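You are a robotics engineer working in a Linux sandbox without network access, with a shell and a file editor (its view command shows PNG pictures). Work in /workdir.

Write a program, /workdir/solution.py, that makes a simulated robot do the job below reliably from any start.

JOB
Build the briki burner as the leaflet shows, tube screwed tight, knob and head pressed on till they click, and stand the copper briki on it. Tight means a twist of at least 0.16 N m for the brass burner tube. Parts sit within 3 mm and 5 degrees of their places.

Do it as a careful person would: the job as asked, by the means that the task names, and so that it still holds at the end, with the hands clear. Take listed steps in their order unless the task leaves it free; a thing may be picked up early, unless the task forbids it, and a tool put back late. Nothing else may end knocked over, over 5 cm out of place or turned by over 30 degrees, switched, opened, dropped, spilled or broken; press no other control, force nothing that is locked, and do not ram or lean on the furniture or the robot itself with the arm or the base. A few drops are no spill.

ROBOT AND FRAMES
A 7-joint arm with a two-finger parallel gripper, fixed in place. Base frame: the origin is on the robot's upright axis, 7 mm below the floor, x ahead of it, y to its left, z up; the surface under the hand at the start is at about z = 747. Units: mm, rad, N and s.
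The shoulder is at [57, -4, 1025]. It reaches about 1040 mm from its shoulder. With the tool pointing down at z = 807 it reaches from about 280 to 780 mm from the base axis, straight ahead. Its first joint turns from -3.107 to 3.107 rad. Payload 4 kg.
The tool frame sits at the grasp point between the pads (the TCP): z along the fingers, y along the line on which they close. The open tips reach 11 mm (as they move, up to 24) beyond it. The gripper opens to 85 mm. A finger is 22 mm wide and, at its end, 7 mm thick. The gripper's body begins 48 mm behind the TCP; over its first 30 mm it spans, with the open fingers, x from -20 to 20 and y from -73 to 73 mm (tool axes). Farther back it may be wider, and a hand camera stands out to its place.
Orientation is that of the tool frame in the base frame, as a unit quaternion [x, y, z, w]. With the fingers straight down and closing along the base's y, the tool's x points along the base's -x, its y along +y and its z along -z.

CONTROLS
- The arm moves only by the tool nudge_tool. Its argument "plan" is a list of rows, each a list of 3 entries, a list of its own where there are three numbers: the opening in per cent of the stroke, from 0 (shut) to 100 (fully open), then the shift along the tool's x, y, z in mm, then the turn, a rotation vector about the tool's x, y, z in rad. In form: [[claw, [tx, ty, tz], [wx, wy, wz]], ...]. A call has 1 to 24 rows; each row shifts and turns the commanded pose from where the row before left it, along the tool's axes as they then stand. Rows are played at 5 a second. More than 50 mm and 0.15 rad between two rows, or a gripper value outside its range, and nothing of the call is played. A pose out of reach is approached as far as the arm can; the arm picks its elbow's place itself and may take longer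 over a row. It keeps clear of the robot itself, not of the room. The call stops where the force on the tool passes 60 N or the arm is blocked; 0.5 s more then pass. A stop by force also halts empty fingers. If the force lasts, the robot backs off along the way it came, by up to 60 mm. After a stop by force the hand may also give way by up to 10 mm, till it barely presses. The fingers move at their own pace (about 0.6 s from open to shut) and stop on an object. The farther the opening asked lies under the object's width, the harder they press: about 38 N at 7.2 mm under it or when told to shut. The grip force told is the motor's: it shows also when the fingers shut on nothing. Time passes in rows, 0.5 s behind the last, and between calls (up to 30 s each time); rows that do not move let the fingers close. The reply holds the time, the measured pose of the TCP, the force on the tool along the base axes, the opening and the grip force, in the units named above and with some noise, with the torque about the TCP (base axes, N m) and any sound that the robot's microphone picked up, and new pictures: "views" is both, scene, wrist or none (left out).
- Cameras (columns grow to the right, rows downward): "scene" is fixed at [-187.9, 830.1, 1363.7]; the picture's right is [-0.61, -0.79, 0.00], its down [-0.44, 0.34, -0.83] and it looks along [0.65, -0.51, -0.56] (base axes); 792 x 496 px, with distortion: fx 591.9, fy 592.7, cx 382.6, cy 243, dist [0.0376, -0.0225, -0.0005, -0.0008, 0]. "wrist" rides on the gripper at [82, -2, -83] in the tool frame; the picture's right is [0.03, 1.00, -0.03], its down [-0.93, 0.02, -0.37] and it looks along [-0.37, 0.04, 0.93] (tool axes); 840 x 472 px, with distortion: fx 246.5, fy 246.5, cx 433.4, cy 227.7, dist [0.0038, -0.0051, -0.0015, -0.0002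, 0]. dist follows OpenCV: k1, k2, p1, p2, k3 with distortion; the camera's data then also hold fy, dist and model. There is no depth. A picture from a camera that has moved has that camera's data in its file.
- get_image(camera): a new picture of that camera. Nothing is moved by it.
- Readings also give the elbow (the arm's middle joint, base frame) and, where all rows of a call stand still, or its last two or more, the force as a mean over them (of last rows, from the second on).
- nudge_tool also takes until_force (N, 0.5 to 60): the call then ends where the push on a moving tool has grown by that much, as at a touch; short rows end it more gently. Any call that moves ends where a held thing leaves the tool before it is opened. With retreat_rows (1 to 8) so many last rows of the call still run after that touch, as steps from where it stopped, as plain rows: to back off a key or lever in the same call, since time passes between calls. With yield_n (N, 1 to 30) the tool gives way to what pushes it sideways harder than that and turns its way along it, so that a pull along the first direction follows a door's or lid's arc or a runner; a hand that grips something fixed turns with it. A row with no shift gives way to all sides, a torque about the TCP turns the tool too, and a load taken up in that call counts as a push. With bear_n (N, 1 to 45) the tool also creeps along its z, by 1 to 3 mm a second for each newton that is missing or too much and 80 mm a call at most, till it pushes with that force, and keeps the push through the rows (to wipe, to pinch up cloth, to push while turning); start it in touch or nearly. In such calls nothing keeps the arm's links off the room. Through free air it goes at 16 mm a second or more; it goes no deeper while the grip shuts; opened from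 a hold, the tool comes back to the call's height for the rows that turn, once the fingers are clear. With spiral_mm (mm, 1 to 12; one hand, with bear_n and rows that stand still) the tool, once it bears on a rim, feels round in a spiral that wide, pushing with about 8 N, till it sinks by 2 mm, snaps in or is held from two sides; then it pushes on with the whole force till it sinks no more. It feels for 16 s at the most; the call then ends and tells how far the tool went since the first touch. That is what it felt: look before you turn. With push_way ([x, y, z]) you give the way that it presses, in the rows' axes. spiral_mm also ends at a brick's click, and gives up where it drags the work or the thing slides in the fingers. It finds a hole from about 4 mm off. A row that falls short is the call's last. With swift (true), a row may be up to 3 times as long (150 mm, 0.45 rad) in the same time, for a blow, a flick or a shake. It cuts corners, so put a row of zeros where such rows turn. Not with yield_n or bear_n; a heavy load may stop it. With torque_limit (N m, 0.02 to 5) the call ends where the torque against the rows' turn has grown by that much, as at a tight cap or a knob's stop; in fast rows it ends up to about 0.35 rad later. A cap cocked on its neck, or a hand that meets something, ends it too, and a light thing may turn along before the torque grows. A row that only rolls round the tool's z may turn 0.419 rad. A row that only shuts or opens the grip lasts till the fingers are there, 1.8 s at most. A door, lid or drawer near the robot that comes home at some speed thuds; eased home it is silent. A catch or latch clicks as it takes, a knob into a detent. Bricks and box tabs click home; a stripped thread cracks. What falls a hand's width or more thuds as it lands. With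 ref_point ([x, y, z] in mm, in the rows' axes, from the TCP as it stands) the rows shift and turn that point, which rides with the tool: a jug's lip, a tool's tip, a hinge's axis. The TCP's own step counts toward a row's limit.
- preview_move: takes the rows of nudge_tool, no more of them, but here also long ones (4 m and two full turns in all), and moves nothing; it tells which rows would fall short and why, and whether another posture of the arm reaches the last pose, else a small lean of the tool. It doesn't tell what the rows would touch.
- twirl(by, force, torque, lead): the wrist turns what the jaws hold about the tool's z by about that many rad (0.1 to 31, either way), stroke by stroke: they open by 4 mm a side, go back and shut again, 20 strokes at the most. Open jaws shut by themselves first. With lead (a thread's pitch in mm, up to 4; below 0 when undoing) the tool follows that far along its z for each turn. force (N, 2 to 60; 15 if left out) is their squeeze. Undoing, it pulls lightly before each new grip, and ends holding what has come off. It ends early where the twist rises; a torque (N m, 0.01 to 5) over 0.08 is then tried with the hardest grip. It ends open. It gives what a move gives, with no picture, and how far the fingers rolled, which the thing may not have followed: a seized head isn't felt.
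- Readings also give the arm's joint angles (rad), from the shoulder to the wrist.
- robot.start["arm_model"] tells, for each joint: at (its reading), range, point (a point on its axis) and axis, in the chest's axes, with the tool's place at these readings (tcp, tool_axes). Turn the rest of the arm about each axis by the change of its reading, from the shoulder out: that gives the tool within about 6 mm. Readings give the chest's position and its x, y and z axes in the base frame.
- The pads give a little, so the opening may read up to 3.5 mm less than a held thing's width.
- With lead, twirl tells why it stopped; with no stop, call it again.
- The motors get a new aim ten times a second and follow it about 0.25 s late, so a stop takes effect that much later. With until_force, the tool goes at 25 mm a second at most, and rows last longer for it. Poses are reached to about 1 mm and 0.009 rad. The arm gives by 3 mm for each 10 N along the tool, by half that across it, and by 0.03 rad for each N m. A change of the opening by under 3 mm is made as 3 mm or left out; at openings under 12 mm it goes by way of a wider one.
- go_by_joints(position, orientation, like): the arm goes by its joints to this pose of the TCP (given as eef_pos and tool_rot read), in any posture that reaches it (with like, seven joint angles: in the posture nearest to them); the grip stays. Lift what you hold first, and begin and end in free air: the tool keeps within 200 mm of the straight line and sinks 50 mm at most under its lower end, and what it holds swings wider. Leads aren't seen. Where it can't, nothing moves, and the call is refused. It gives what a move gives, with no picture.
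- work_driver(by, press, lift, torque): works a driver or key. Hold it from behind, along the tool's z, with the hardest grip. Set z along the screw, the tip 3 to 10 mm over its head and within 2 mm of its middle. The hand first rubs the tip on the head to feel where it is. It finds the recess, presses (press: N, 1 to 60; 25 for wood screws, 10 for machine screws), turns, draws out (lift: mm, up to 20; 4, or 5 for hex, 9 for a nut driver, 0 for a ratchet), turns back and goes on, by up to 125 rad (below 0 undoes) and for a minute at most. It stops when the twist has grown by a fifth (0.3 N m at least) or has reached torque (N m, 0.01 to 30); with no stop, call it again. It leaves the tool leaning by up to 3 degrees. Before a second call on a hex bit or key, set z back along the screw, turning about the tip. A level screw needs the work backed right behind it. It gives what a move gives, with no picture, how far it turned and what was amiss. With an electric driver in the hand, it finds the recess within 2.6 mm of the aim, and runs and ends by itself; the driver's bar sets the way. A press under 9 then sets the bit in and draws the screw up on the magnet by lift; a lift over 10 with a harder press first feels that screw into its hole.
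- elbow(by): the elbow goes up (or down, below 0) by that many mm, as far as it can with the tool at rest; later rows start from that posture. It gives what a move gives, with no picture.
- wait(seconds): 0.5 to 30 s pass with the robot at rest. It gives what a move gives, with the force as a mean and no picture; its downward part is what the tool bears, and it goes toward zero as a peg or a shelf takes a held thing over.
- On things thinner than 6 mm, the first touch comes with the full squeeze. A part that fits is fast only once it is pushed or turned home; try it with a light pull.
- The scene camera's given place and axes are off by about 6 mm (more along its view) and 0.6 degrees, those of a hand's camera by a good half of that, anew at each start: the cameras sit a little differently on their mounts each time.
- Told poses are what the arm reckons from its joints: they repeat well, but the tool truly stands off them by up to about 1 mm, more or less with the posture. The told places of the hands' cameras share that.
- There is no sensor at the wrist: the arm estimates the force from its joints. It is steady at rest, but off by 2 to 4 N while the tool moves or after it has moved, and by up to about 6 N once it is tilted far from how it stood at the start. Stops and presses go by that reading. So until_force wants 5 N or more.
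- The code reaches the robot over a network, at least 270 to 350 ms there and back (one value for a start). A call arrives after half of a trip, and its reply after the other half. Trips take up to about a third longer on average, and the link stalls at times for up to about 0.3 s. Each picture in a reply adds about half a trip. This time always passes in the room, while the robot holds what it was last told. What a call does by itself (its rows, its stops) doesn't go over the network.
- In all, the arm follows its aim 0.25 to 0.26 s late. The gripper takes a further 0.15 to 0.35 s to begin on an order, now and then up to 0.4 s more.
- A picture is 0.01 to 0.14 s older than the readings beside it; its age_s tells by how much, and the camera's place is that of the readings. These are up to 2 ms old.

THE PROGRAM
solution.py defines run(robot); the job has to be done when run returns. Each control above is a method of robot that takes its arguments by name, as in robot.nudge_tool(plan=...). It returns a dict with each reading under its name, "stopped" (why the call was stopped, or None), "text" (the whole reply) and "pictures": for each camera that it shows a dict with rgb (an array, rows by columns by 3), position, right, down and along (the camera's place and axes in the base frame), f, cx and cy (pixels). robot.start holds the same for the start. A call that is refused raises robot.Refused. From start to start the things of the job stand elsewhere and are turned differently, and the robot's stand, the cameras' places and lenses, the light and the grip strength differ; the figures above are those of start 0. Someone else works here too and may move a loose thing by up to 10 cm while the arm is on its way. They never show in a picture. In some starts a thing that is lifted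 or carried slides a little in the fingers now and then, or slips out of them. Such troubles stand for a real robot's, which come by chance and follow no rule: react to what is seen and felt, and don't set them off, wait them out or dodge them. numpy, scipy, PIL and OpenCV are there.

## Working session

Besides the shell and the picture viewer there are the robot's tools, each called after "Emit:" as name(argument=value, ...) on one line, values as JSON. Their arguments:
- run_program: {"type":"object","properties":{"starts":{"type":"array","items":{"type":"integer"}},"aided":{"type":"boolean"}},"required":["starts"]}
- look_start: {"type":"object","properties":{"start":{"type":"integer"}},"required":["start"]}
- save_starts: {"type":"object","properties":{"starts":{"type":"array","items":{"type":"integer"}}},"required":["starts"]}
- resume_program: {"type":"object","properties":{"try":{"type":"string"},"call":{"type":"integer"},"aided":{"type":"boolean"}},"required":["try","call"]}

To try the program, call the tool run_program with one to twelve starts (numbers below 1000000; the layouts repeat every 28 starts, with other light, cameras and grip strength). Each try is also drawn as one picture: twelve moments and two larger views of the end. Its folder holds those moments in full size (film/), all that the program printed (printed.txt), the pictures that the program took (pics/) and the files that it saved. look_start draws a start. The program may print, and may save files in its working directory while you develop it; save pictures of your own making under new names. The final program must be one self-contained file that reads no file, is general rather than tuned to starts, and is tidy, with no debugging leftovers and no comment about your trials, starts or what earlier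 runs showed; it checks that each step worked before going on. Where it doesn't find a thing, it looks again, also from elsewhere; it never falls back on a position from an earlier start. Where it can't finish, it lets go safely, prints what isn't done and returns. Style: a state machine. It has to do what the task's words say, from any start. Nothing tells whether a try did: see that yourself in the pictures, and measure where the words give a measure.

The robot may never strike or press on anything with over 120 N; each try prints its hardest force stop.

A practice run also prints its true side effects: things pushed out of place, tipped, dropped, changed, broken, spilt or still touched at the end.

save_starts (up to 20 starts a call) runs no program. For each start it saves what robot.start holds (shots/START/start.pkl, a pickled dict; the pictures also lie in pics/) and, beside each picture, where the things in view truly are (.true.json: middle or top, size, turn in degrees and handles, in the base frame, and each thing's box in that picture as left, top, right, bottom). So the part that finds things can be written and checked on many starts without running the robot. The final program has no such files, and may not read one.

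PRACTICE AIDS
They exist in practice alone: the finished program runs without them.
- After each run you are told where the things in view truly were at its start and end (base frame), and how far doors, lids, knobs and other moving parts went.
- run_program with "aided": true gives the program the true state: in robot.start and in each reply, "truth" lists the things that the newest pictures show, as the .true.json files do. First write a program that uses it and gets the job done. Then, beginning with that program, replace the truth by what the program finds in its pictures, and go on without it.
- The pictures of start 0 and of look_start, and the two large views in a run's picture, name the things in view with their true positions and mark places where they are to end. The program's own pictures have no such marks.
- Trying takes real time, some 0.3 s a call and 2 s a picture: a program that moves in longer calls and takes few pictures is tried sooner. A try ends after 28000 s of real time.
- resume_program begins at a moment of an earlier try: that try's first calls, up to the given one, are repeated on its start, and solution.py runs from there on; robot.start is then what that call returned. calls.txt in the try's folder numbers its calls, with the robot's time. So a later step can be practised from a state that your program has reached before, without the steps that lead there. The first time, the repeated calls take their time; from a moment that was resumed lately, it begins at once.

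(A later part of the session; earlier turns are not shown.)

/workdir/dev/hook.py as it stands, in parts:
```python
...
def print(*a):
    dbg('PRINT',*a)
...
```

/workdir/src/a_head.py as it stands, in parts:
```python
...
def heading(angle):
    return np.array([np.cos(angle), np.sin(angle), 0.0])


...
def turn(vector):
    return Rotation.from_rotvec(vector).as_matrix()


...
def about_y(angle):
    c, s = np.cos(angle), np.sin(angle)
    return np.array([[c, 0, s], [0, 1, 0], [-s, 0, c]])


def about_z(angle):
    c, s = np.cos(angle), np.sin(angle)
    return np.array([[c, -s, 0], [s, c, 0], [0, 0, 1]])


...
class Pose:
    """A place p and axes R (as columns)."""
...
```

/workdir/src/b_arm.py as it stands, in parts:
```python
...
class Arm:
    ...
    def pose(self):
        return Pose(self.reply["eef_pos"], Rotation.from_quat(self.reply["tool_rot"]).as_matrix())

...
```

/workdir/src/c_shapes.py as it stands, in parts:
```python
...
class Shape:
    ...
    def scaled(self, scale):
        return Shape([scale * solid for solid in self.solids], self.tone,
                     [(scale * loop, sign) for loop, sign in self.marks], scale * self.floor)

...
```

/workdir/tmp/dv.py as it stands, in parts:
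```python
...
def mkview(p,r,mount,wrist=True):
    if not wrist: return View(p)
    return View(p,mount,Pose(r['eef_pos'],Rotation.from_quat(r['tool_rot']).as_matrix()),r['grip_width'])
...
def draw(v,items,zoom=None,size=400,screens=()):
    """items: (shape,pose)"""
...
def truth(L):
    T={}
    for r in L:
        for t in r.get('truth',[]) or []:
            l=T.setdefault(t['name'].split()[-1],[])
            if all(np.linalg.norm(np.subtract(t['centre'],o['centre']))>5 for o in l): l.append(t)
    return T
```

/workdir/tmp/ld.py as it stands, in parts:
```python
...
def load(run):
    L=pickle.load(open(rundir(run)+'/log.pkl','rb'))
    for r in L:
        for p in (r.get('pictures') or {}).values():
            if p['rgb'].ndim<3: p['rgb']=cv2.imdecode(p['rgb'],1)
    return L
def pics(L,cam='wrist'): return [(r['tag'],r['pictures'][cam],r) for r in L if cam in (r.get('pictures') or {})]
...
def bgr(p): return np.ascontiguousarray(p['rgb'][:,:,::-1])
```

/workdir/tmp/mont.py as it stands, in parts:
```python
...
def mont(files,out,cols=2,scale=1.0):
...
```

```bash
cd /workdir && cat src/a_head.py src/b_arm.py src/c_shapes.py src/d_fit.py
```

```text
"""Builds the briki burner and stands the briki on it.

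A state machine takes the leaflet's steps in order: knob, tube, wind shield, head,
three pot supports, briki. Each part is found by its colour, measured by fitting its
outline to pictures from the hand camera, and seated by feel.

Lengths are in mm. The parts' dimensions are those that go with a tank 150 mm wide;
the scale of the set at hand is measured.
"""
import itertools

import cv2
import numpy as np
from scipy import ndimage
from scipy.optimize import least_squares
from scipy.spatial.transform import Rotation

X, Y, Z = np.eye(3)
TAU = 2 * np.pi


class Setback(Exception):
    """A step did not work out and has to be taken up again."""


# ---------------------------------------------------------------- geometry

def norm(v):
    return np.linalg.norm(v, axis=-1)


def unit(v):
    return v / np.maximum(norm(v), 1e-9)[..., None]


def wrap(angle):
    return (angle + np.pi) % TAU - np.pi


def heading(angle):
    return np.array([np.cos(angle), np.sin(angle), 0.0])


def bearing(v):
    return np.arctan2(v[1], v[0])


def turn(vector):
    return Rotation.from_rotvec(vector).as_matrix()


def turn_of(matrix):
    return Rotation.from_matrix(matrix).as_rotvec()


def about_y(angle):
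    c, s = np.cos(angle), np.sin(angle)
    return np.array([[c, 0, s], [0, 1, 0], [-s, 0, c]])


def about_z(angle):
    c, s = np.cos(angle), np.sin(angle)
    return np.array([[c, -s, 0], [s, c, 0], [0, 0, 1]])


def fingers_down(yaw):
    """The tool's axes with the fingers down and the camera standing out towards yaw."""
    return about_z(yaw) @ np.diag([1.0, -1.0, -1.0])


class Pose:
    """A place p and axes R (as columns)."""

    def __init__(self, p=(0, 0, 0), R=None):
        self.p = np.array(p, float)
        self.R = np.eye(3) if R is None else R

    def __call__(self, points):
        return np.asarray(points) @ self.R.T + self.p

    def __matmul__(self, other):
        return Pose(self(other.p), self.R @ other.R)

    def __add__(self, shift):
        return Pose(self.p + shift, self.R)

    def inverse(self):
        return Pose(-self.p @ self.R, self.R.T)

    def turned(self, R, pivot):
        return Pose(pivot + R @ (self.p - pivot), R @ self.R)

    @property
    def axis(self):
        return self.R[:, 2]

    @property
    def yaw(self):
        return bearing(self.R[:, 0])

    @property
    def tilt(self):
        return np.arccos(np.clip(self.R[2, 2], -1, 1))


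# ---------------------------------------------------------------- the arm

STROKE = 85.0
CAMERA_IN_TOOL = np.array([80.0, 0.0, -82.0])


def tip_reach(opening):
    """How far the finger tips stand beyond the TCP at this opening."""
    return np.sqrt(57.15 ** 2 - (opening / 2 - 5.4) ** 2) - 32.85


class Kinematics:
    """Shoulder, elbow and wrist of the arm, with the link lengths of its model."""

    SIDE_STEPS = (-11.8, 12.9)

    def __init__(self, start):
        model = start["arm_model"]
        point = np.array(model["point"])
        axis = np.array(model["axis"])
        self.shoulder = np.array(start["chest position"]) + [*point[0, :2], point[1, 2]]
        self.upper = abs((point[3] - point[1]) @ axis[2])
        self.fore = abs((point[5] - point[3]) @ axis[4])
        self.hand = norm(model["tcp"] - point[5])
        self.low, self.high = np.array(model["range"]).T

    def chain(self, q):
        """The elbow, the wrist and the tool's pose at these joint angles."""
        R = about_z(q[0]) @ about_y(q[1])
        elbow = self.shoulder + R @ [0, self.SIDE_STEPS[0], self.upper]
        R = R @ about_z(-q[2]) @ about_y(q[3])
        wrist = elbow + R @ [0, self.SIDE_STEPS[1], self.fore]
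        R = R @ about_z(-q[4]) @ about_y(q[5]) @ about_z(np.pi - q[6])
        return elbow, wrist, Pose(wrist + self.hand * R[:, 2], R)

    def solve(self, pose):
        """The joint angles for a pose with the elbow up, or None if it is too far off."""
        w = pose.p - self.hand * pose.axis - self.shoulder
        bend = (w @ w - self.upper ** 2 - self.fore ** 2) / (2 * self.upper * self.fore)
        if abs(bend) > 1:
            return None
        q1, q4 = bearing(w), np.arccos(bend)
        q2 = np.arccos(w[2] / norm(w)) - np.arctan2(self.fore * np.sin(q4), self.upper + self.fore * bend)
        m = (about_z(q1) @ about_y(q2 + q4)).T @ pose.R
        return np.array([q1, q2, 0.0, q4, -np.arctan2(m[1, 2], m[0, 2]),
                         np.arccos(np.clip(m[2, 2], -1, 1)), np.arctan2(m[2, 1], m[2, 0])])

    def slack(self, pose):
        """How far the joints stay from their ends in a pose, in rad; below 0 it is out of reach."""
        q = self.solve(pose)
        if q is None:
            return -1.0
        return min((q - self.low).min() - 0.1, (self.high - q).min() - 0.1, q[3] - 0.25, q[5] - 0.2)

    def outward(self, point):
        return bearing(point - self.shoulder)


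class Arm:
    """Moves the tool and keeps the newest readings."""

    def __init__(self, robot):
        self.robot = robot
        self.kinematics = Kinematics(robot.start)
        self.reply = robot.start
        self.opening = min(STROKE, self.width)

    @property
    def pose(self):
        return Pose(self.reply["eef_pos"], Rotation.from_quat(self.reply["tool_rot"]).as_matrix())

    @property
    def joints(self):
        return np.array(self.reply["joint angles"])

    @property
    def width(self):
        return self.reply["grip_width"]

    @property
    def force(self):
        return np.array(self.reply.get("mean force", self.reply["force"]))

    def call(self, control, **arguments):
        try:
            self.reply = getattr(self.robot, control)(**arguments)
        except self.robot.Refused as refusal:
            raise Setback(f"{control} was refused: {refusal}") from None
        return self.reply

    def row(self, shift=(0, 0, 0), twist=(0, 0, 0)):
        return [100 * self.opening / STROKE, [float(v) for v in shift], [float(v) for v in twist]]

    def rows_to(self, goal, step):
        """Rows that lead straight to the goal, no more than step long."""
        here = self.pose
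        shift, twist = goal.p - here.p, turn_of(here.R.T @ goal.R)
        count = int(max(norm(shift) / step, norm(twist) / 0.12)) + 1
        return [self.row(shift @ here.R @ turn(twist * i / count) / count, twist / count) for i in range(count)]

    def play(self, rows, **options):
        """Plays rows; tells whether they were stopped."""
        for first in range(0, len(rows), 24):
            if self.call("nudge_tool", plan=rows[first:first + 24], **options)["stopped"]:
                return True
        return False

    def move(self, goal, step=30.0):
        """Goes straight to the goal through free air."""
        stopped = self.play(self.rows_to(goal, step) + [self.row()])
        if stopped or norm(self.pose.p - goal.p) > 20:
            raise Setback("the hand did not get where it was sent")

    def swing(self, goal):
        """Goes to the goal by the joints, with the elbow up."""
        reply = self.call("go_by_joints", position=goal.p.tolist(),
                          orientation=Rotation.from_matrix(goal.R).as_quat().tolist(),
                          like=self.kinematics.solve(goal).tolist())
        if reply["stopped"]:
            raise Setback("the arm was stopped on its way")

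    def rest(self, rows=3, **options):
        return self.play([self.row()] * rows, **options)

    def grip(self, opening):
        self.opening = float(np.clip(opening, 0, STROKE))
        self.rest(2)


# ---------------------------------------------------------------- shapes

def ring(radius, z, count=40):
    angle = np.arange(count) * TAU / count
    return np.c_[radius * np.cos(angle), radius * np.sin(angle), np.full(count, float(z))]


def lathed(*profile):
    """A convex solid of revolution from (radius, height) pairs."""
    return np.vstack([ring(radius, z) for radius, z in profile])


def oblong(length, width, z):
    return np.array([[-1, -1, 0], [1, -1, 0], [1, 1, 0], [-1, 1, 0]]) * [length / 2, width / 2, 0] + z * Z


def box(xs, ys, zs):
    return np.array(list(itertools.product(xs, ys, zs)), float)


def plate(outline, thickness):
    return np.array([(x, side * thickness / 2, z) for x, z in outline for side in (-1, 1)])


def rod(start, end, radius):
    """A round bar between two (x, z) points."""
    slope = about_y(np.arctan2(end[0] - start[0], end[1] - start[1]))
    return np.vstack([ring(radius, 0, 16) @ slope.T + [x, 0, z] for x, z in (start, end)])


class Shape:
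    """What a thing looks like, in its own frame (z up from its foot).

    solids: convex pieces, whose joint outline is looked for, from the height floor upward.
    marks: loops on faces that look up, each with +1 if it is brighter outside, -1 if inside, else 0.
    tone: weights on (red over green, blue over green, brightness) that rise into the thing.
    """

    def __init__(self, solids, tone, marks=(), floor=-1.0):
        self.solids, self.tone, self.marks, self.floor = solids, np.array(tone, np.float32), marks, floor

    def scaled(self, scale):
        return Shape([scale * solid for solid in self.solids], self.tone,
                     [(scale * loop, sign) for loop, sign in self.marks], scale * self.floor)

    def at(self, pose):
        return [pose(solid) for solid in self.solids]


BLUE, BRASS, BLACK, STEEL, COPPER, WOOD = ((-0.5, 1, 0), (1, -0.4, 0.1), (0.5, 0.3, -1), (0.7, 0.5, 0.6),
                                           (1, -0.2, -0.1), (1, -0.3, 0.5))

# The tank's x axis points at its valve stem.
TANK_RADIUS, TANK_TOP = 75.0, 46.5
STEM, STEM_TOP = np.array([50.5, 0.0, 50.3]), 63.2
BOSS_TOP, STUD_TOP = 61.0, 75.0
SOCKET_TOP = 72.2
SOCKETS = [Pose(57.9 * heading(angle), about_z(angle)) for angle in np.radians([60, 180, -60])]
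TUBE_SHOULDER, TUBE_LENGTH = 45.5, 60.0
TUBE_LYING_TILT, TUBE_LYING_HEIGHT = np.radians(98.3), 17.1
SUPPORT_LENGTH, SUPPORT_THICKNESS = 96.0, 6.3
BLOCK_TOP, SLOT_FLOOR, SLOT_PITCH, SLOT_LEAN = 27.7, 7.6, 42.2, -0.05
BRIKI_RIM, BRIKI_HEIGHT = 31.3, 78.0

SHAPES = {
    "tank": Shape([lathed((75, 6), (75, 41), (74, 44), (71, TANK_TOP))]
                  + [socket(box((-10, 10), (-6.8, 6.8), (TANK_TOP, SOCKET_TOP))) for socket in SOCKETS]
                  + [lathed((13, TANK_TOP), (13, BOSS_TOP), (5, STUD_TOP))], BLUE, floor=20),
    "fittings": Shape([], BLUE, [(socket(oblong(13.5, 7.15, SOCKET_TOP)), 1) for socket in SOCKETS]
                      + [(socket(oblong(19.9, 13.6, SOCKET_TOP)), -1) for socket in SOCKETS]),
    "knob": Shape([lathed((13.5, 0), (13.5, 16), (12.8, 18.6), (11.5, 20))], BLACK),
    "tube": Shape([lathed((15, 0), (15, 16)), lathed((10.7, 16), (10.7, TUBE_SHOULDER)),
                   lathed((6.4, TUBE_SHOULDER), (6.4, 58.5), (5.2, TUBE_LENGTH))], BRASS),
    "shield": Shape([lathed((40.3, 0), (40.3, 16.8))], STEEL,
                    [(ring(40.3, 16.8), 0), (ring(7.35, 2.8), 0)], floor=16),
    "head": Shape([lathed((17, 0), (17, 14)), lathed((17.9, 14), (17.9, 17), (12, 19), (1, 20))], BRASS,
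                  [(ring(17.8, 17.1), 0)], floor=15),
    "support": Shape([plate([(-6.35, 0), (6.35, 0), (6.35, 92), (2.3, 96), (-6.35, 96)], SUPPORT_THICKNESS),
                      plate([(-6.35, 84.5), (-6.35, 96), (-35.85, 96), (-35.85, 89.7)], SUPPORT_THICKNESS)], BLACK),
    "block": Shape([box((-36.85, 36.85), (-63.3, 63.3), (0, BLOCK_TOP))], WOOD,
                   [(oblong(73.7, 126.6, BLOCK_TOP), 0)]),
    "briki": Shape([lathed((35, 0), (38.5, 5), (39, 14), (36.5, 32), (28.5, 60)),
                    lathed((28.5, 60), (BRIKI_RIM, BRIKI_HEIGHT - 1), (BRIKI_RIM, BRIKI_HEIGHT)),
                    rod((29, 61), (46, 73), 2.7), rod((46, 73), (71, 84), 2.7), rod((71, 84), (125, 104), 6)],
                   COPPER, [(ring(BRIKI_RIM - 0.6, BRIKI_HEIGHT), 0)]),
}


def finger_solids(opening):
    """The fingers, their links and the palm in the tool frame."""
    tip, half = tip_reach(opening), opening / 2
    knuckle = box((-20, 20), (half + 3, half + 25), [tip - 44])
    finger = [box((-11, 11), (half, half + 7.5), (tip - 38, tip)),
              np.vstack([box((-8, 8), (half + 5, half + 11), [tip - 3]),
                         box((-11, 11), (half + 1, half + 16), [tip - 44])]),
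              np.vstack([knuckle, box((-14, 14), (half + 20, half + 36), [tip - 62]),
                         box((-20, 20), (8, 66), [-85])])]
    return finger + [solid * [1, -1, 1] for solid in finger] + [box((-21, 21), (-30, 30), (-85, -47))]


# ---------------------------------------------------------------- pictures

def log_colours(rgb):
    """Red over green, blue over green and brightness, as logarithms."""
    level = np.log(np.maximum(rgb, 0) + 8.0)
    return np.stack([level[..., 0] - level[..., 1], level[..., 2] - level[..., 1], level.mean(-1)], -1)


def hull(points):
    """Indices of the convex hull of 2D points; the inside lies to the left of its edges."""
    return cv2.convexHull(points.astype(np.float32), returnPoints=False)[:, 0]


def depth_within(polygon, points):
    """How far points lie inside a convex polygon; below 0 they are outside."""
    edge = np.roll(polygon, -1, 0) - polygon
    inward = unit(np.c_[-edge[:, 1], edge[:, 0]])
    return (points @ inward.T - (polygon * inward).sum(1)).min(-1)


class View:
    """A picture and its camera. mount is the shared correction of the hand camera's given place."""

    FIELD = 1.45

    def __init__(self, picture, mount=None, tool=None, opening=None):
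        self.image = cv2.GaussianBlur(picture["rgb"].astype(np.float32), (0, 0), 0.7)
        self.size = np.array(self.image.shape[1::-1])
        self.focal = np.array([picture["f"], picture.get("fy", picture["f"])])
        self.middle = np.array([picture["cx"], picture["cy"]])
        self.distortion = np.array(picture.get("dist", np.zeros(5)), float)
        self.given = Pose(picture["position"], np.column_stack([picture[k] for k in ("right", "down", "along")]))
        self.mount = np.zeros(6) if mount is None else mount
        self.tool = tool
        self.fingers = [] if tool is None else [tool(solid) for solid in finger_solids(opening)]

    @property
    def camera(self):
        return self.given @ Pose(self.mount[:3], turn(self.mount[3:]))

    def flat(self, points):
        """Where points fall on the plane one unit before the lens."""
        local = self.camera.inverse()(points)
        return local[..., :2] / np.maximum(local[..., 2:], 1.0)

    def pixels_of(self, flat):
        k1, k2, p1, p2, _ = self.distortion
        x, y = flat[..., 0], flat[..., 1]
        r = np.minimum(x * x + y * y, self.FIELD ** 2)
        gain = 1 + k1 * r + k2 * r * r
        return self.middle + self.focal * np.stack([x * gain + 2 * p1 * x * y + p2 * (r + 2 * x * x),
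                                                    y * gain + 2 * p2 * x * y + p1 * (r + 2 * y * y)], -1)

    def project(self, points):
        return self.pixels_of(self.flat(points))

    def on_level(self, pixels, z):
        """The points at height z that are seen at these pixels."""
        flat = cv2.undistortPoints(((np.reshape(pixels, (-1, 1, 2)) - self.middle) / self.focal),
                                   np.eye(3), self.distortion).reshape(-1, 2)
        camera = self.camera
        rays = np.c_[flat, np.ones(len(flat))] @ camera.R.T
        return camera.p + rays * (z - camera.p[2]) / np.minimum(rays[:, 2:], -0.05)

    def shows(self, points, screens=(), margin=3.0):
        """Which points are in the picture and not covered by the fingers or by the screens."""
        flat = self.flat(points)
        pixels = self.pixels_of(flat)
        clear = (norm(flat) < self.FIELD) & ((pixels > 4) & (pixels < self.size - 5)).all(-1)
        for solid in [*self.fingers, *screens]:
            cover = self.flat(solid)
            clear &= depth_within(cover[hull(cover)], flat) < -margin / self.focal[0]
        return clear

    def sample(self, pixels, image=None):
        pixels = pixels.astype(np.float32)
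        return cv2.remap(self.image if image is None else image, pixels[..., 0], pixels[..., 1],
                         cv2.INTER_LINEAR, borderMode=cv2.BORDER_REPLICATE)

    def colours(self, points):
        return self.sample(self.project(points)[None])[0]


class Edges:
    """Points on the edges of a shape that one view shows, and where the picture has those edges."""

    STEP = 0.25

    def __init__(self, view, shape, pose, screens):
        self.view, self.tone = view, shape.tone
        flats = [view.flat(solid) for solid in shape.at(pose)]
        corners = [hull(flat) for flat in flats]
        loops = [(solid[index], 0, True) for solid, index in zip(shape.solids, corners)]
        if (view.camera.p - pose.p) @ pose.axis > 0:
            loops += [(loop[::-1], sign, False) for loop, sign in shape.marks]
        found = [np.zeros((0, 7))]
        for number, (loop, sign, outline) in enumerate(loops):
            points, normals = self.along(loop, pose)
            keep = np.ones(len(points), bool)
            if outline:
                keep = points[:, 2] > shape.floor
                beyond = view.flat(pose(points)) + normals * 1.5 / view.focal[0]
                for other, (flat, index) in enumerate(zip(flats, corners)):
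                    if other != number:
                        keep &= depth_within(flat[index], beyond) < 0
            found.append(np.c_[points, normals, np.tile([sign, outline], (len(points), 1))][keep])
        found = np.vstack(found)
        self.expected = len(found)
        found = found[view.shows(pose(found[:, :3]), screens)]
        self.points, self.normals, self.signs, self.outline = found[:, :3], found[:, 3:5], found[:, 5:6], found[:, 6:]
        self.pixels = view.project(pose(self.points))

    def along(self, loop, pose):
        """Points about 3 pixels apart along a loop, with their outward normals in the picture."""
        closed = np.vstack([loop, loop[:1]])
        legs = np.diff(self.view.flat(pose(closed)), axis=0) * self.view.focal
        run = np.r_[0, np.cumsum(norm(legs))]
        count = int(np.clip(run[-1] / 3, 8, 160))
        at = (np.arange(count) + 0.5) * run[-1] / count
        leg = np.searchsorted(run, at) - 1
        share = (at - run[leg]) / (run[leg + 1] - run[leg])
        return closed[leg] + share[:, None] * (closed[leg + 1] - closed[leg]), unit(legs[leg][:, ::-1] * [1, -1])

    def strengths(self, reach, by_tone):
        """Offsets along the normals, and how strong an edge of the right kind lies at each."""
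        offsets = np.arange(-reach - 0.75, reach + 0.8, self.STEP)
        lines = self.pixels[:, None] + self.normals[:, None] * offsets[:, None]
        aside = self.normals[:, None, ::-1] * [1, -1]
        rgb = sum(self.view.sample(lines + k * aside) for k in (-1, 0, 1)) / 3
        change = (rgb[:, 6:] - rgb[:, :-6]) / (rgb.mean((1, 2), keepdims=True) + 20)
        strength = np.where(self.signs == 0, norm(change), 1.7 * self.signs * change[..., 0])
        tone = log_colours(rgb) @ self.tone
        inward = tone[:, :-6] - tone[:, 6:]
        return offsets[3:-3], np.where(self.outline, 2 * inward if by_tone else strength * (inward > 0), strength)

    def match(self, slide, reach):
        """Slides the whole pattern to where it fits best, then takes the best edge within reach of each point."""
        offsets, strength = self.strengths(slide + reach, by_tone=slide > 0)
        centre = np.zeros(len(self.points))
        if slide:
            shifts = np.mgrid[-slide:slide + 1, -slide:slide + 1].reshape(2, -1).T
            shifts = shifts[norm(shifts) <= slide]
            index = np.rint((self.normals @ shifts.T - offsets[0]) / self.STEP).astype(int)
            score = np.take_along_axis(np.tanh(strength / 0.4), index, 1).mean(0)
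            centre = self.normals @ shifts[np.argmax(score * (1 - 0.15 * norm(shifts) / slide))]
        strength = np.where(abs(offsets - centre[:, None]) <= reach, strength, 0)
        peak = strength.max(1, keepdims=True)
        near_peak = abs(offsets - offsets[strength.argmax(1)][:, None]) <= 1
        weight = np.maximum(strength - 0.75 * peak, 1e-9) * near_peak
        self.offsets = (weight * offsets).sum(1) / weight.sum(1)
        self.seen = peak[:, 0] > 0.06

    def misses(self, pose):
        """How many pixels each seen edge lies from where the pose puts it."""
        moved = self.view.project(pose(self.points)) - self.pixels
        return ((moved * self.normals).sum(1) - self.offsets)[self.seen]


class Fit:
    """Fits a shape to views. place turns parameters into a pose; spread tells how far each may stray from 0.

    quality is the share of the visible edge points that the pictures bear out,
    count is their number, and shown their share of all edge points.
    """

    def __init__(self, views, shape, place, spread, slide=10, screens=lambda pose: ()):
        spread = np.array(spread, float)
        values = np.zeros(len(spread))
        for slide, reach in ((slide, 4), (slide // 2, 3), (0, 2), (0, 1.5)):
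            edges = self.edges(views, shape, place(values * spread), screens, slide, reach)
            if edges:
                values = self.solve(edges, place, values, spread, reach / 3)
        self.values = values * spread
        self.pose = place(self.values)
        edges = self.edges(views, shape, self.pose, screens, 0, 3.5)
        self.count = sum(len(e.points) for e in edges)
        self.shown = self.count / max(1, sum(e.expected for e in edges))
        self.quality = sum((e.seen & (abs(e.offsets) < 1.1)).sum() for e in edges) / max(self.count, 12)

    @staticmethod
    def edges(views, shape, pose, screens, slide, reach):
        edges = [Edges(view, shape, pose, screens(pose)) for view in views]
        edges = [e for e in edges if len(e.points) >= 6]
        for e in edges:
            e.match(slide, reach)
        return edges

    @staticmethod
    def solve(edges, place, values, spread, softness):
        def residuals(values):
            pose = place(values * spread)
            miss = np.concatenate([e.misses(pose) for e in edges]) / softness
            return np.r_[np.sign(miss) * np.sqrt(np.log1p(miss ** 2)), values]

        return least_squares(residuals, values, method="lm", max_nfev=15 * (len(values) + 1)).x
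```

```bash
cd /workdir && cat dev/hook.py dev/e3.py tmp/ld.py tmp/mont.py tmp/dv.py
```

```text
# ---- dev hook
import pickle as _pk, builtins as _b, traceback as _tb
np.set_printoptions(suppress=True,precision=2,linewidth=200)
_out=None;_log=[]
def dbg(*a):
    if _out: _b.print(*a,file=_out,flush=True)
def print(*a):
    dbg('PRINT',*a)
class _Spy:
    def __init__(s,r): s._r=r; s.start=r.start; s.Refused=r.Refused; s.n=0; s.np=0; s.last=r.start; _log.append(r.start|{'tag':'start'})
    def __getattr__(s,name):
        f=getattr(s._r,name)
        def g(**k):
            import sys
            fr=sys._getframe(1);st=[]
            while fr and len(st)<8: st.append(fr.f_code.co_name); fr=fr.f_back
            tag='<'.join([x for x in st if x not in('call','play','run','<module>','_run_code','_run_module_as_main')][:3])
            try: r=f(**k)
            except s.Refused as e: dbg('  REFUSED',name,e); raise
            if 'time' in r:
                s.last=r; s.n+=1
                dbg('  #%d %s %s t%.0f'%(s.n,tag,{a:b for a,b in k.items() if a not in('plan','position','orientation','like')} or '',r['time']),r['eef_pos'],'F',r['force'],'w',r['grip_width'],'q3 %.2f'%r['joint angles'][2])
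                for l in r['text'].split('\n'):
                    if not l.startswith(('time','eef_pos','tool_rot','force','wrist_torque','grip_','joint','elbow','chest','pictures','mean force')): dbg('      |',l[:230])
            if r.get('pictures'): s.np+=1; dbg('  pic',s.np,tag)
            _log.append(s.last|{'pictures':{}}|r|{'tag':tag,'args':k,'name':name})
            return r
        return g
_run=run
def run(robot):
    global _out
    _out=open('out.txt','w')
    try: _run(_Spy(robot))
    except Exception: dbg(_tb.format_exc()); raise
    finally:
        for r in _log:
            r['pictures']={c:p|{'rgb':cv2.imencode('.png',p['rgb'])[1]} for c,p in (r.get('pictures') or {}).items()}
        _pk.dump(_log,open('log.pkl','wb'))
def aim(target,yaw,tilt,dist):
    R=fingers_down(yaw)@about_y(tilt)
    return Pose(target-R@(CAMERA_IN_TOOL+dist*about_y(-0.3)[:,2]),R)
def run(robot):
    a=Arm(robot);K=a.kinematics
    t=robot.start['truth'][0];c=np.array(t['centre']);c[2]=t['foot_top_z'][1]
    a.move(Pose([*a.pose.p[:2],1080],a.pose.R))
    for az,r in ((10,520),(12,720),(36,720),(60,720),(66,520),(38,520)):
        az=np.radians(az);p=K.shoulder+heading(az)*r;p[2]=745
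        g=aim(p,az,0.3 if r<600 else 0.45,440);dbg(g.p,K.solve(g))
        a.swing(g);robot.get_image(camera='wrist')
    robot.get_image(camera='scene')
    az=K.outward(c)
    for y,tl,d in ((0,.3,260),(0,.75,200),(2,0,210),(0,0.05,210),(-2,0,210)):
        g=aim(c,az+y,tl,d)
        if K.slack(g)<0: g=g.turned(turn(-heading(az+np.pi/2)*.15),c)
        if K.slack(g)>0: a.swing(g);robot.get_image(camera='wrist')
import pickle,cv2,numpy as np,glob
from mont import mont
np.set_printoptions(suppress=True,precision=2,linewidth=200)
def rundir(run): return sorted(glob.glob('/workdir/runs/%s*'%run))[0]
def load(run):
    L=pickle.load(open(rundir(run)+'/log.pkl','rb'))
    for r in L:
        for p in (r.get('pictures') or {}).values():
            if p['rgb'].ndim<3: p['rgb']=cv2.imdecode(p['rgb'],1)
    return L
def pics(L,cam='wrist'): return [(r['tag'],r['pictures'][cam],r) for r in L if cam in (r.get('pictures') or {})]
def allpics(L): return [(r['tag'],list(r['pictures'].values())[-1],r) for r in L if r.get('pictures')]
def bgr(p): return np.ascontiguousarray(p['rgb'][:,:,::-1])
import cv2,numpy as np,sys
def mont(files,out,cols=2,scale=1.0):
    ims=[cv2.imread(f) if isinstance(f,str) else f for f in files]
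    h=max(i.shape[0] for i in ims);w=max(i.shape[1] for i in ims)
    rows=(len(ims)+cols-1)//cols
    M=np.zeros((rows*h,cols*w,3),np.uint8)
    for k,i in enumerate(ims):
        M[k//cols*h:k//cols*h+i.shape[0],k%cols*w:k%cols*w+i.shape[1]]=i
    if scale!=1: M=cv2.resize(M,None,fx=scale,fy=scale,interpolation=cv2.INTER_AREA if scale<1 else cv2.INTER_CUBIC)
    cv2.imwrite(out,M)
from ld import *
import glob as _g,json,time
for f in sorted(_g.glob('/workdir/src/*.py')): exec(compile(open(f).read(),f,'exec'))
def dbg(*a): print(*a)
def mkview(p,r,mount,wrist=True):
    if not wrist: return View(p)
    return View(p,mount,Pose(r['eef_pos'],Rotation.from_quat(r['tool_rot']).as_matrix()),r['grip_width'])
def canvas(v,g=.75): return np.ascontiguousarray((255*(np.clip(v.image,0,255)/255)**g).astype(np.uint8)[:,:,::-1])
def draw(v,items,zoom=None,size=400,screens=()):
    """items: (shape,pose)"""
    E=[Edges(v,s,p,screens) for s,p in items];im=canvas(v)
    px=np.vstack([e.pixels for e in E])
    if len(px)==0: return cv2.resize(im,(size,size))
    c=(px.max(0)+px.min(0))/2;z=zoom or size/(np.ptp(px,axis=0).max()+24)
    M=np.array([[z,0,size/2-z*c[0]],[0,z,size/2-z*c[1]]]);im=cv2.warpAffine(im,M,(size,size),flags=cv2.INTER_CUBIC)
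    for u in px: cv2.circle(im,tuple(np.rint((M[:,:2]@u+M[:,2])*8).astype(int).tolist()),8,(255,0,255),-1,cv2.LINE_AA,3)
    return im
def truth(L):
    T={}
    for r in L:
        for t in r.get('truth',[]) or []:
            l=T.setdefault(t['name'].split()[-1],[])
            if all(np.linalg.norm(np.subtract(t['centre'],o['centre']))>5 for o in l): l.append(t)
    return T
```

```bash
cd /workdir/tmp && cat t1.py && python3 -c "
from dv import *
L=load('008_start30');T=truth(L)
for k,v in T.items():
    for t in v: print(k,t)
print([ (t,r['eef_pos']) for t,p,r in pics(L)])
print(L[0].keys()); print(L[0]['pictures']['wrist'].keys())
mont([bgr(p) for t,p,r in pics(L)],'a.jpg',3,.6)
"
```

```text
from dv import *
P=pics(load('006'));h=np.array([-2.296,-1.277,4.041,.00266,-.00508,-.00314]);ims=[]
L=load('008_start20');Q=pics(L)
for p,r,m in [(P[i][1],P[i][2],h) for i in (25,27,29)]+[(Q[1][1],Q[1][2],h*0)]:
    v=mkview(p,r,m);im=canvas(v,.5)
    for s in v.fingers:
        f=v.flat(s);cv2.polylines(im,[v.pixels_of(f[hull(f)]).astype(np.int32)],True,(0,255,255))
    ims.append(im[240:])
mont(ims,'a.jpg',2)
tank {'name': 'blue burner tank', 'centre': [579.0, 355.0, 775.0], 'size': [136.0, 136.0, 68.0], 'yaw': -37.0, 'tilt': 0, 'foot_top_z': [741.0, 809.0]}
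shield {'name': 'steel wind shield', 'centre': [407.0, 479.0, 748.0], 'size': [73.0, 73.0, 15.0], 'yaw': 59.0, 'tilt': 0, 'foot_top_z': [740.0, 756.0]}
support {'name': 'black pot support', 'centre': [554.0, 181.0, 791.0], 'size': [38.0, 6.0, 87.0], 'yaw': -59.0, 'tilt': 3, 'foot_top_z': [747.0, 836.0]}
support {'name': 'black pot support', 'centre': [587.0, 201.0, 791.0], 'size': [38.0, 6.0, 87.0], 'yaw': -59.0, 'tilt': 3, 'foot_top_z': [747.0, 836.0]}
support {'name': 'black pot support', 'centre': [620.0, 220.0, 791.0], 'size': [38.0, 6.0, 87.0], 'yaw': -59.0, 'tilt': 3, 'foot_top_z': [747.0, 836.0]}
briki {'name': 'copper briki', 'centre': [730.0, 119.0, 790.0], 'size': [150.0, 71.0, 100.0], 'yaw': -145.0, 'tilt': 0, 'foot_top_z': [740.0, 840.0]}
knob {'name': 'black valve knob', 'centre': [671.0, 412.0, 750.0], 'size': [25.0, 25.0, 18.0], 'yaw': 73.0, 'tilt': 0, 'foot_top_z': [741.0, 759.0]}
tube {'name': 'brass burner tube', 'centre': [479.0, 280.0, 752.0], 'size': [27.0, 27.0, 55.0], 'yaw': -141.0, 'tilt': 98, 'foot_top_z': [735.0, 769.0]}
head {'name': 'brass burner head', 'centre': [537.0, 74.0, 750.0], 'size': [33.0, 33.0, 18.0], 'yaw': -81.0, 'tilt': 0, 'foot_top_z': [741.0, 759.0]}
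tumbler {'name': 'tumbler', 'centre': [350.0, 334.0, 786.0], 'size': [80.0, 78.0, 92.0], 'yaw': 144.0, 'tilt': 0, 'foot_top_z': [740.0, 832.0]}
tumbler {'name': 'tumbler', 'centre': [957.0, 206.0, 786.0], 'size': [80.0, 78.0, 92.0], 'yaw': 81.0, 'tilt': 0, 'foot_top_z': [740.0, 832.0]}
nut {'name': 'brass thumb nut', 'centre': [191.0, 541.0, 750.0], 'size': [30.0, 30.0, 19.0], 'yaw': -85.0, 'tilt': 0, 'foot_top_z': [740.0, 760.0]}
nut {'name': 'brass thumb nut', 'centre': [86.0, 661.0, 750.0], 'size': [30.0, 30.0, 19.0], 'yaw': -93.0, 'tilt': 0, 'foot_top_z': [740.0, 760.0]}
lid {'name': 'blue trough lid', 'centre': [371.0, 574.0, 755.0], 'size': [194.0, 44.0, 30.0], 'yaw': 40.0, 'tilt': 0, 'foot_top_z': [740.0, 770.0]}
sieve {'name': 'batter sieve', 'centre': [324.0, 629.0, 752.0], 'size': [176.0, 34.0, 22.0], 'yaw': 40.0, 'tilt': 0, 'foot_top_z': [740.0, 763.0]}
block {'name': 'small parts block', 'centre': [595.0, 187.0, 753.0], 'size': [67.0, 115.0, 25.0], 'yaw': -59.0, 'tilt': 0, 'foot_top_z': [740.0, 765.0]}
roll {'name': 'kitchen roll', 'centre': [862.0, -78.0, 855.0], 'size': [112.0, 112.0, 230.0], 'yaw': -131.0, 'tilt': 0, 'foot_top_z': [740.0, 970.0]}
leaflet {'name': 'briki burner leaflet', 'centre': [777.0, 557.0, 877.0], 'size': [431.0, 198.0, 272.0], 'yaw': -47.0, 'tilt': 0, 'foot_top_z': [740.0, 1013.0]}
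trough {'name': 'batter trough', 'centre': [270.0, 678.0, 762.0], 'size': [235.0, 41.0, 43.0], 'yaw': 40.0, 'tilt': 0, 'foot_top_z': [740.0, 783.0]}
bar {'name': 'nozzle bar', 'centre': [223.0, 775.0, 756.0], 'size': [254.0, 44.0, 8.0], 'yaw': 50.0, 'tilt': 0, 'foot_top_z': [752.0, 760.0]}
rest {'name': 'bar rest', 'centre': [223.0, 775.0, 746.0], 'size': [47.0, 196.0, 12.0], 'yaw': -40.0, 'tilt': 0, 'foot_top_z': [740.0, 752.0]}
[('start', [293.5, 353.8, 1101.4]), ('', [520.4, 81.2, 1082.8]), ('', [664.3, 129.2, 1071.5]), ('', [559.7, 363.3, 1071.7]), ('', [368.6, 535.2, 1071.2]), ('', [249.6, 426.9, 1083.5]), ('', [429.0, 287.6, 1083.1]), ('', [536.4, 326.0, 966.5]), ('', [594.2, 345.4, 927.1]), ('', [559.2, 341.3, 926.7]), ('', [575.6, 372.8, 927.3])]
dict_keys(['stopped', 'text', 'time', 'eef_pos', 'tool_rot', 'force', 'wrist_torque', 'grip_width', 'grip_force', 'joint angles', 'elbow', 'chest position', 'chest axes', 'truth', 'pictures', 'arm_model', 'tag'])
dict_keys(['position', 'right', 'down', 'along', 'f', 'cx', 'cy', 'fy', 'dist', 'model', 'age_s', 'rgb'])
```

View /workdir/tmp/a.jpg

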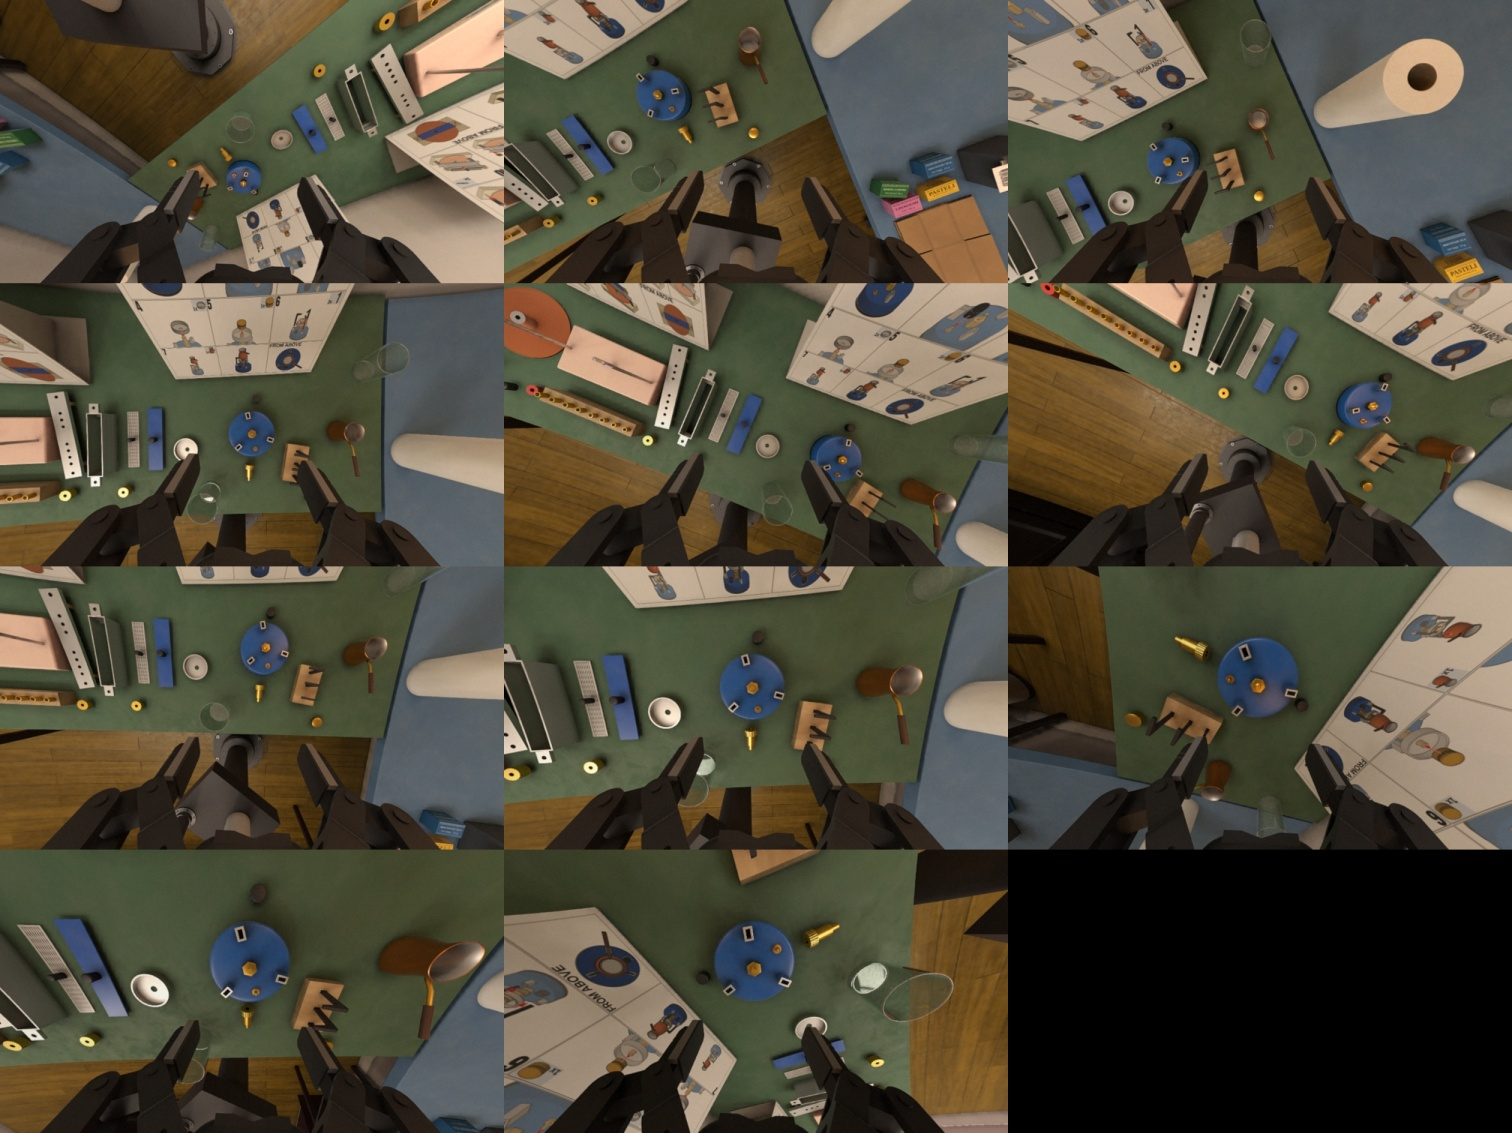

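```bash
cd /workdir/tmp && cat > t2.py <<'EOF'
from dv import *
L=load('006');P=pics(L);T=truth(L);h=np.array([-2.296,-1.277,4.041,.00266,-.00508,-.00314]);s=.98;tz=747
V=[mkview(p,r,h) for t,p,r in P]
S={k:v.scaled(s) for k,v in SHAPES.items()}
def upr(x,y,z,yaw=0): return lambda v: Pose([x+v[0],y+v[1],z+v[2]],about_z(yaw+(v[3] if len(v)>3 else 0)))
ims=[]
def go(name,idx,place,spread,**k):
    t0=time.time();f=Fit([V[i] for i in idx],S[name],place,spread,**k)
    print(name,f.pose.p,'yaw %.3f'%f.pose.yaw,f.values,'q %.2f n %d shown %.2f t %.2f'%(f.quality,f.count,f.shown,time.time()-t0))
    for i in idx[:2]: ims.append(draw(V[i],[(S[name],f.pose)],size=330))
    return f
go('tank',[1,3,5],upr(383,318,tz,1.81),[10,10,3,.1])
go('fittings',[1,3,5],upr(383,319,tz,1.80),[10,10,3,.1],slide=5)
go('knob',[19,20,21],upr(274,429,tz),[10,10,3])
go('shield',[16,17,18],upr(324,537,tz),[10,10,3])
go('head',[13,14,15],upr(507,503,tz),[10,10,3])
t=T['tube'][0];print(t);y=np.radians(t['yaw']);c=np.array(t['centre'])-heading(y)*29
go('tube',[10,11,12],lambda v:Pose([c[0]+v[0],c[1]+v[1],tz+s*TUBE_LYING_HEIGHT+v[2]],about_z(y+v[3])@about_y(TUBE_LYING_TILT+v[4])),[10,10,3,.2,.05])
t=T['briki'][0];print(t);y=np.radians(t['yaw'])
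go('briki',[25],upr(728,213,tz,y),[10,10,3,.2])
t=T['block'][0];print(t);y=np.radians(t['yaw'])
fb=go('block',[22,23,24],upr(*t['centre'][:2],tz,y),[10,10,3,.2])
ims.pop()
for k in (-1,0,1):
    p0=fb.pose@Pose([0,k*s*SLOT_PITCH,s*SLOT_FLOOR],about_y(SLOT_LEAN))
    go('support',[22,23,24],lambda v:p0@Pose(v[:3],turn(v[3:])),[3,3,2,.03,.03,.05]);ims.pop()
mont(ims,'a.jpg',5)
EOF
python3 t2.py
```

```text
tank [381.37 320.71 748.2 ] yaw 1.813 [-1.63  2.71  1.2   0.  ] q 0.57 n 521 shown 0.73 t 0.13
fittings [381.41 320.9  746.91] yaw 1.811 [-1.59  1.9  -0.09  0.01] q 0.97 n 720 shown 0.70 t 0.08
knob [271.33 431.52 748.19] yaw 0.000 [-2.67  2.52  1.19] q 0.71 n 237 shown 1.00 t 0.05
shield [321.1  539.6  747.57] yaw 0.000 [-2.9   2.6   0.57] q 0.93 n 987 shown 1.00 t 0.09
head [509.46 500.03 746.97] yaw 0.000 [ 2.46 -2.97 -0.03] q 0.90 n 486 shown 1.00 t 0.08
{'name': 'brass burner tube', 'centre': [463.0, 438.0, 759.0], 'size': [29.0, 29.0, 59.0], 'yaw': -98.0, 'tilt': 98, 'foot_top_z': [741.0, 778.0]}
tube [467.41 467.02 762.46] yaw 1.440 [ 0.38  0.3  -1.3   0.01 -0.01] q 0.57 n 337 shown 1.00 t 0.10
{'name': 'copper briki', 'centre': [763.0, 189.0, 800.0], 'size': [162.0, 76.0, 107.0], 'yaw': -32.0, 'tilt': 0, 'foot_top_z': [747.0, 854.0]}
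briki [726.73 210.89 745.36] yaw -0.544 [-1.27 -2.11 -1.64  0.01] q 0.80 n 357 shown 0.73 t 0.07
{'name': 'small parts block', 'centre': [571.0, 184.0, 760.0], 'size': [72.0, 124.0, 27.0], 'yaw': -59.0, 'tilt': 0, 'foot_top_z': [747.0, 774.0]}
block [571.08 183.05 746.04] yaw -1.027 [ 0.08 -0.95 -0.96  0.  ] q 0.90 n 927 shown 0.97 t 0.07
support [535.81 161.7  755.34] yaw -1.024 [ 0.13  0.12  1.85 -0.    0.    0.  ] q 0.89 n 299 shown 1.00 t 0.14
support [571.99 183.78 755.54] yaw -1.029 [-0.05  1.16  2.06  0.02  0.   -0.  ] q 0.75 n 359 shown 1.00 t 0.09
support [607.1  204.79 754.6 ] yaw -1.033 [ 0.06  0.72  1.11  0.01  0.   -0.01] q 0.69 n 386 shown 0.85 t 0.13
```

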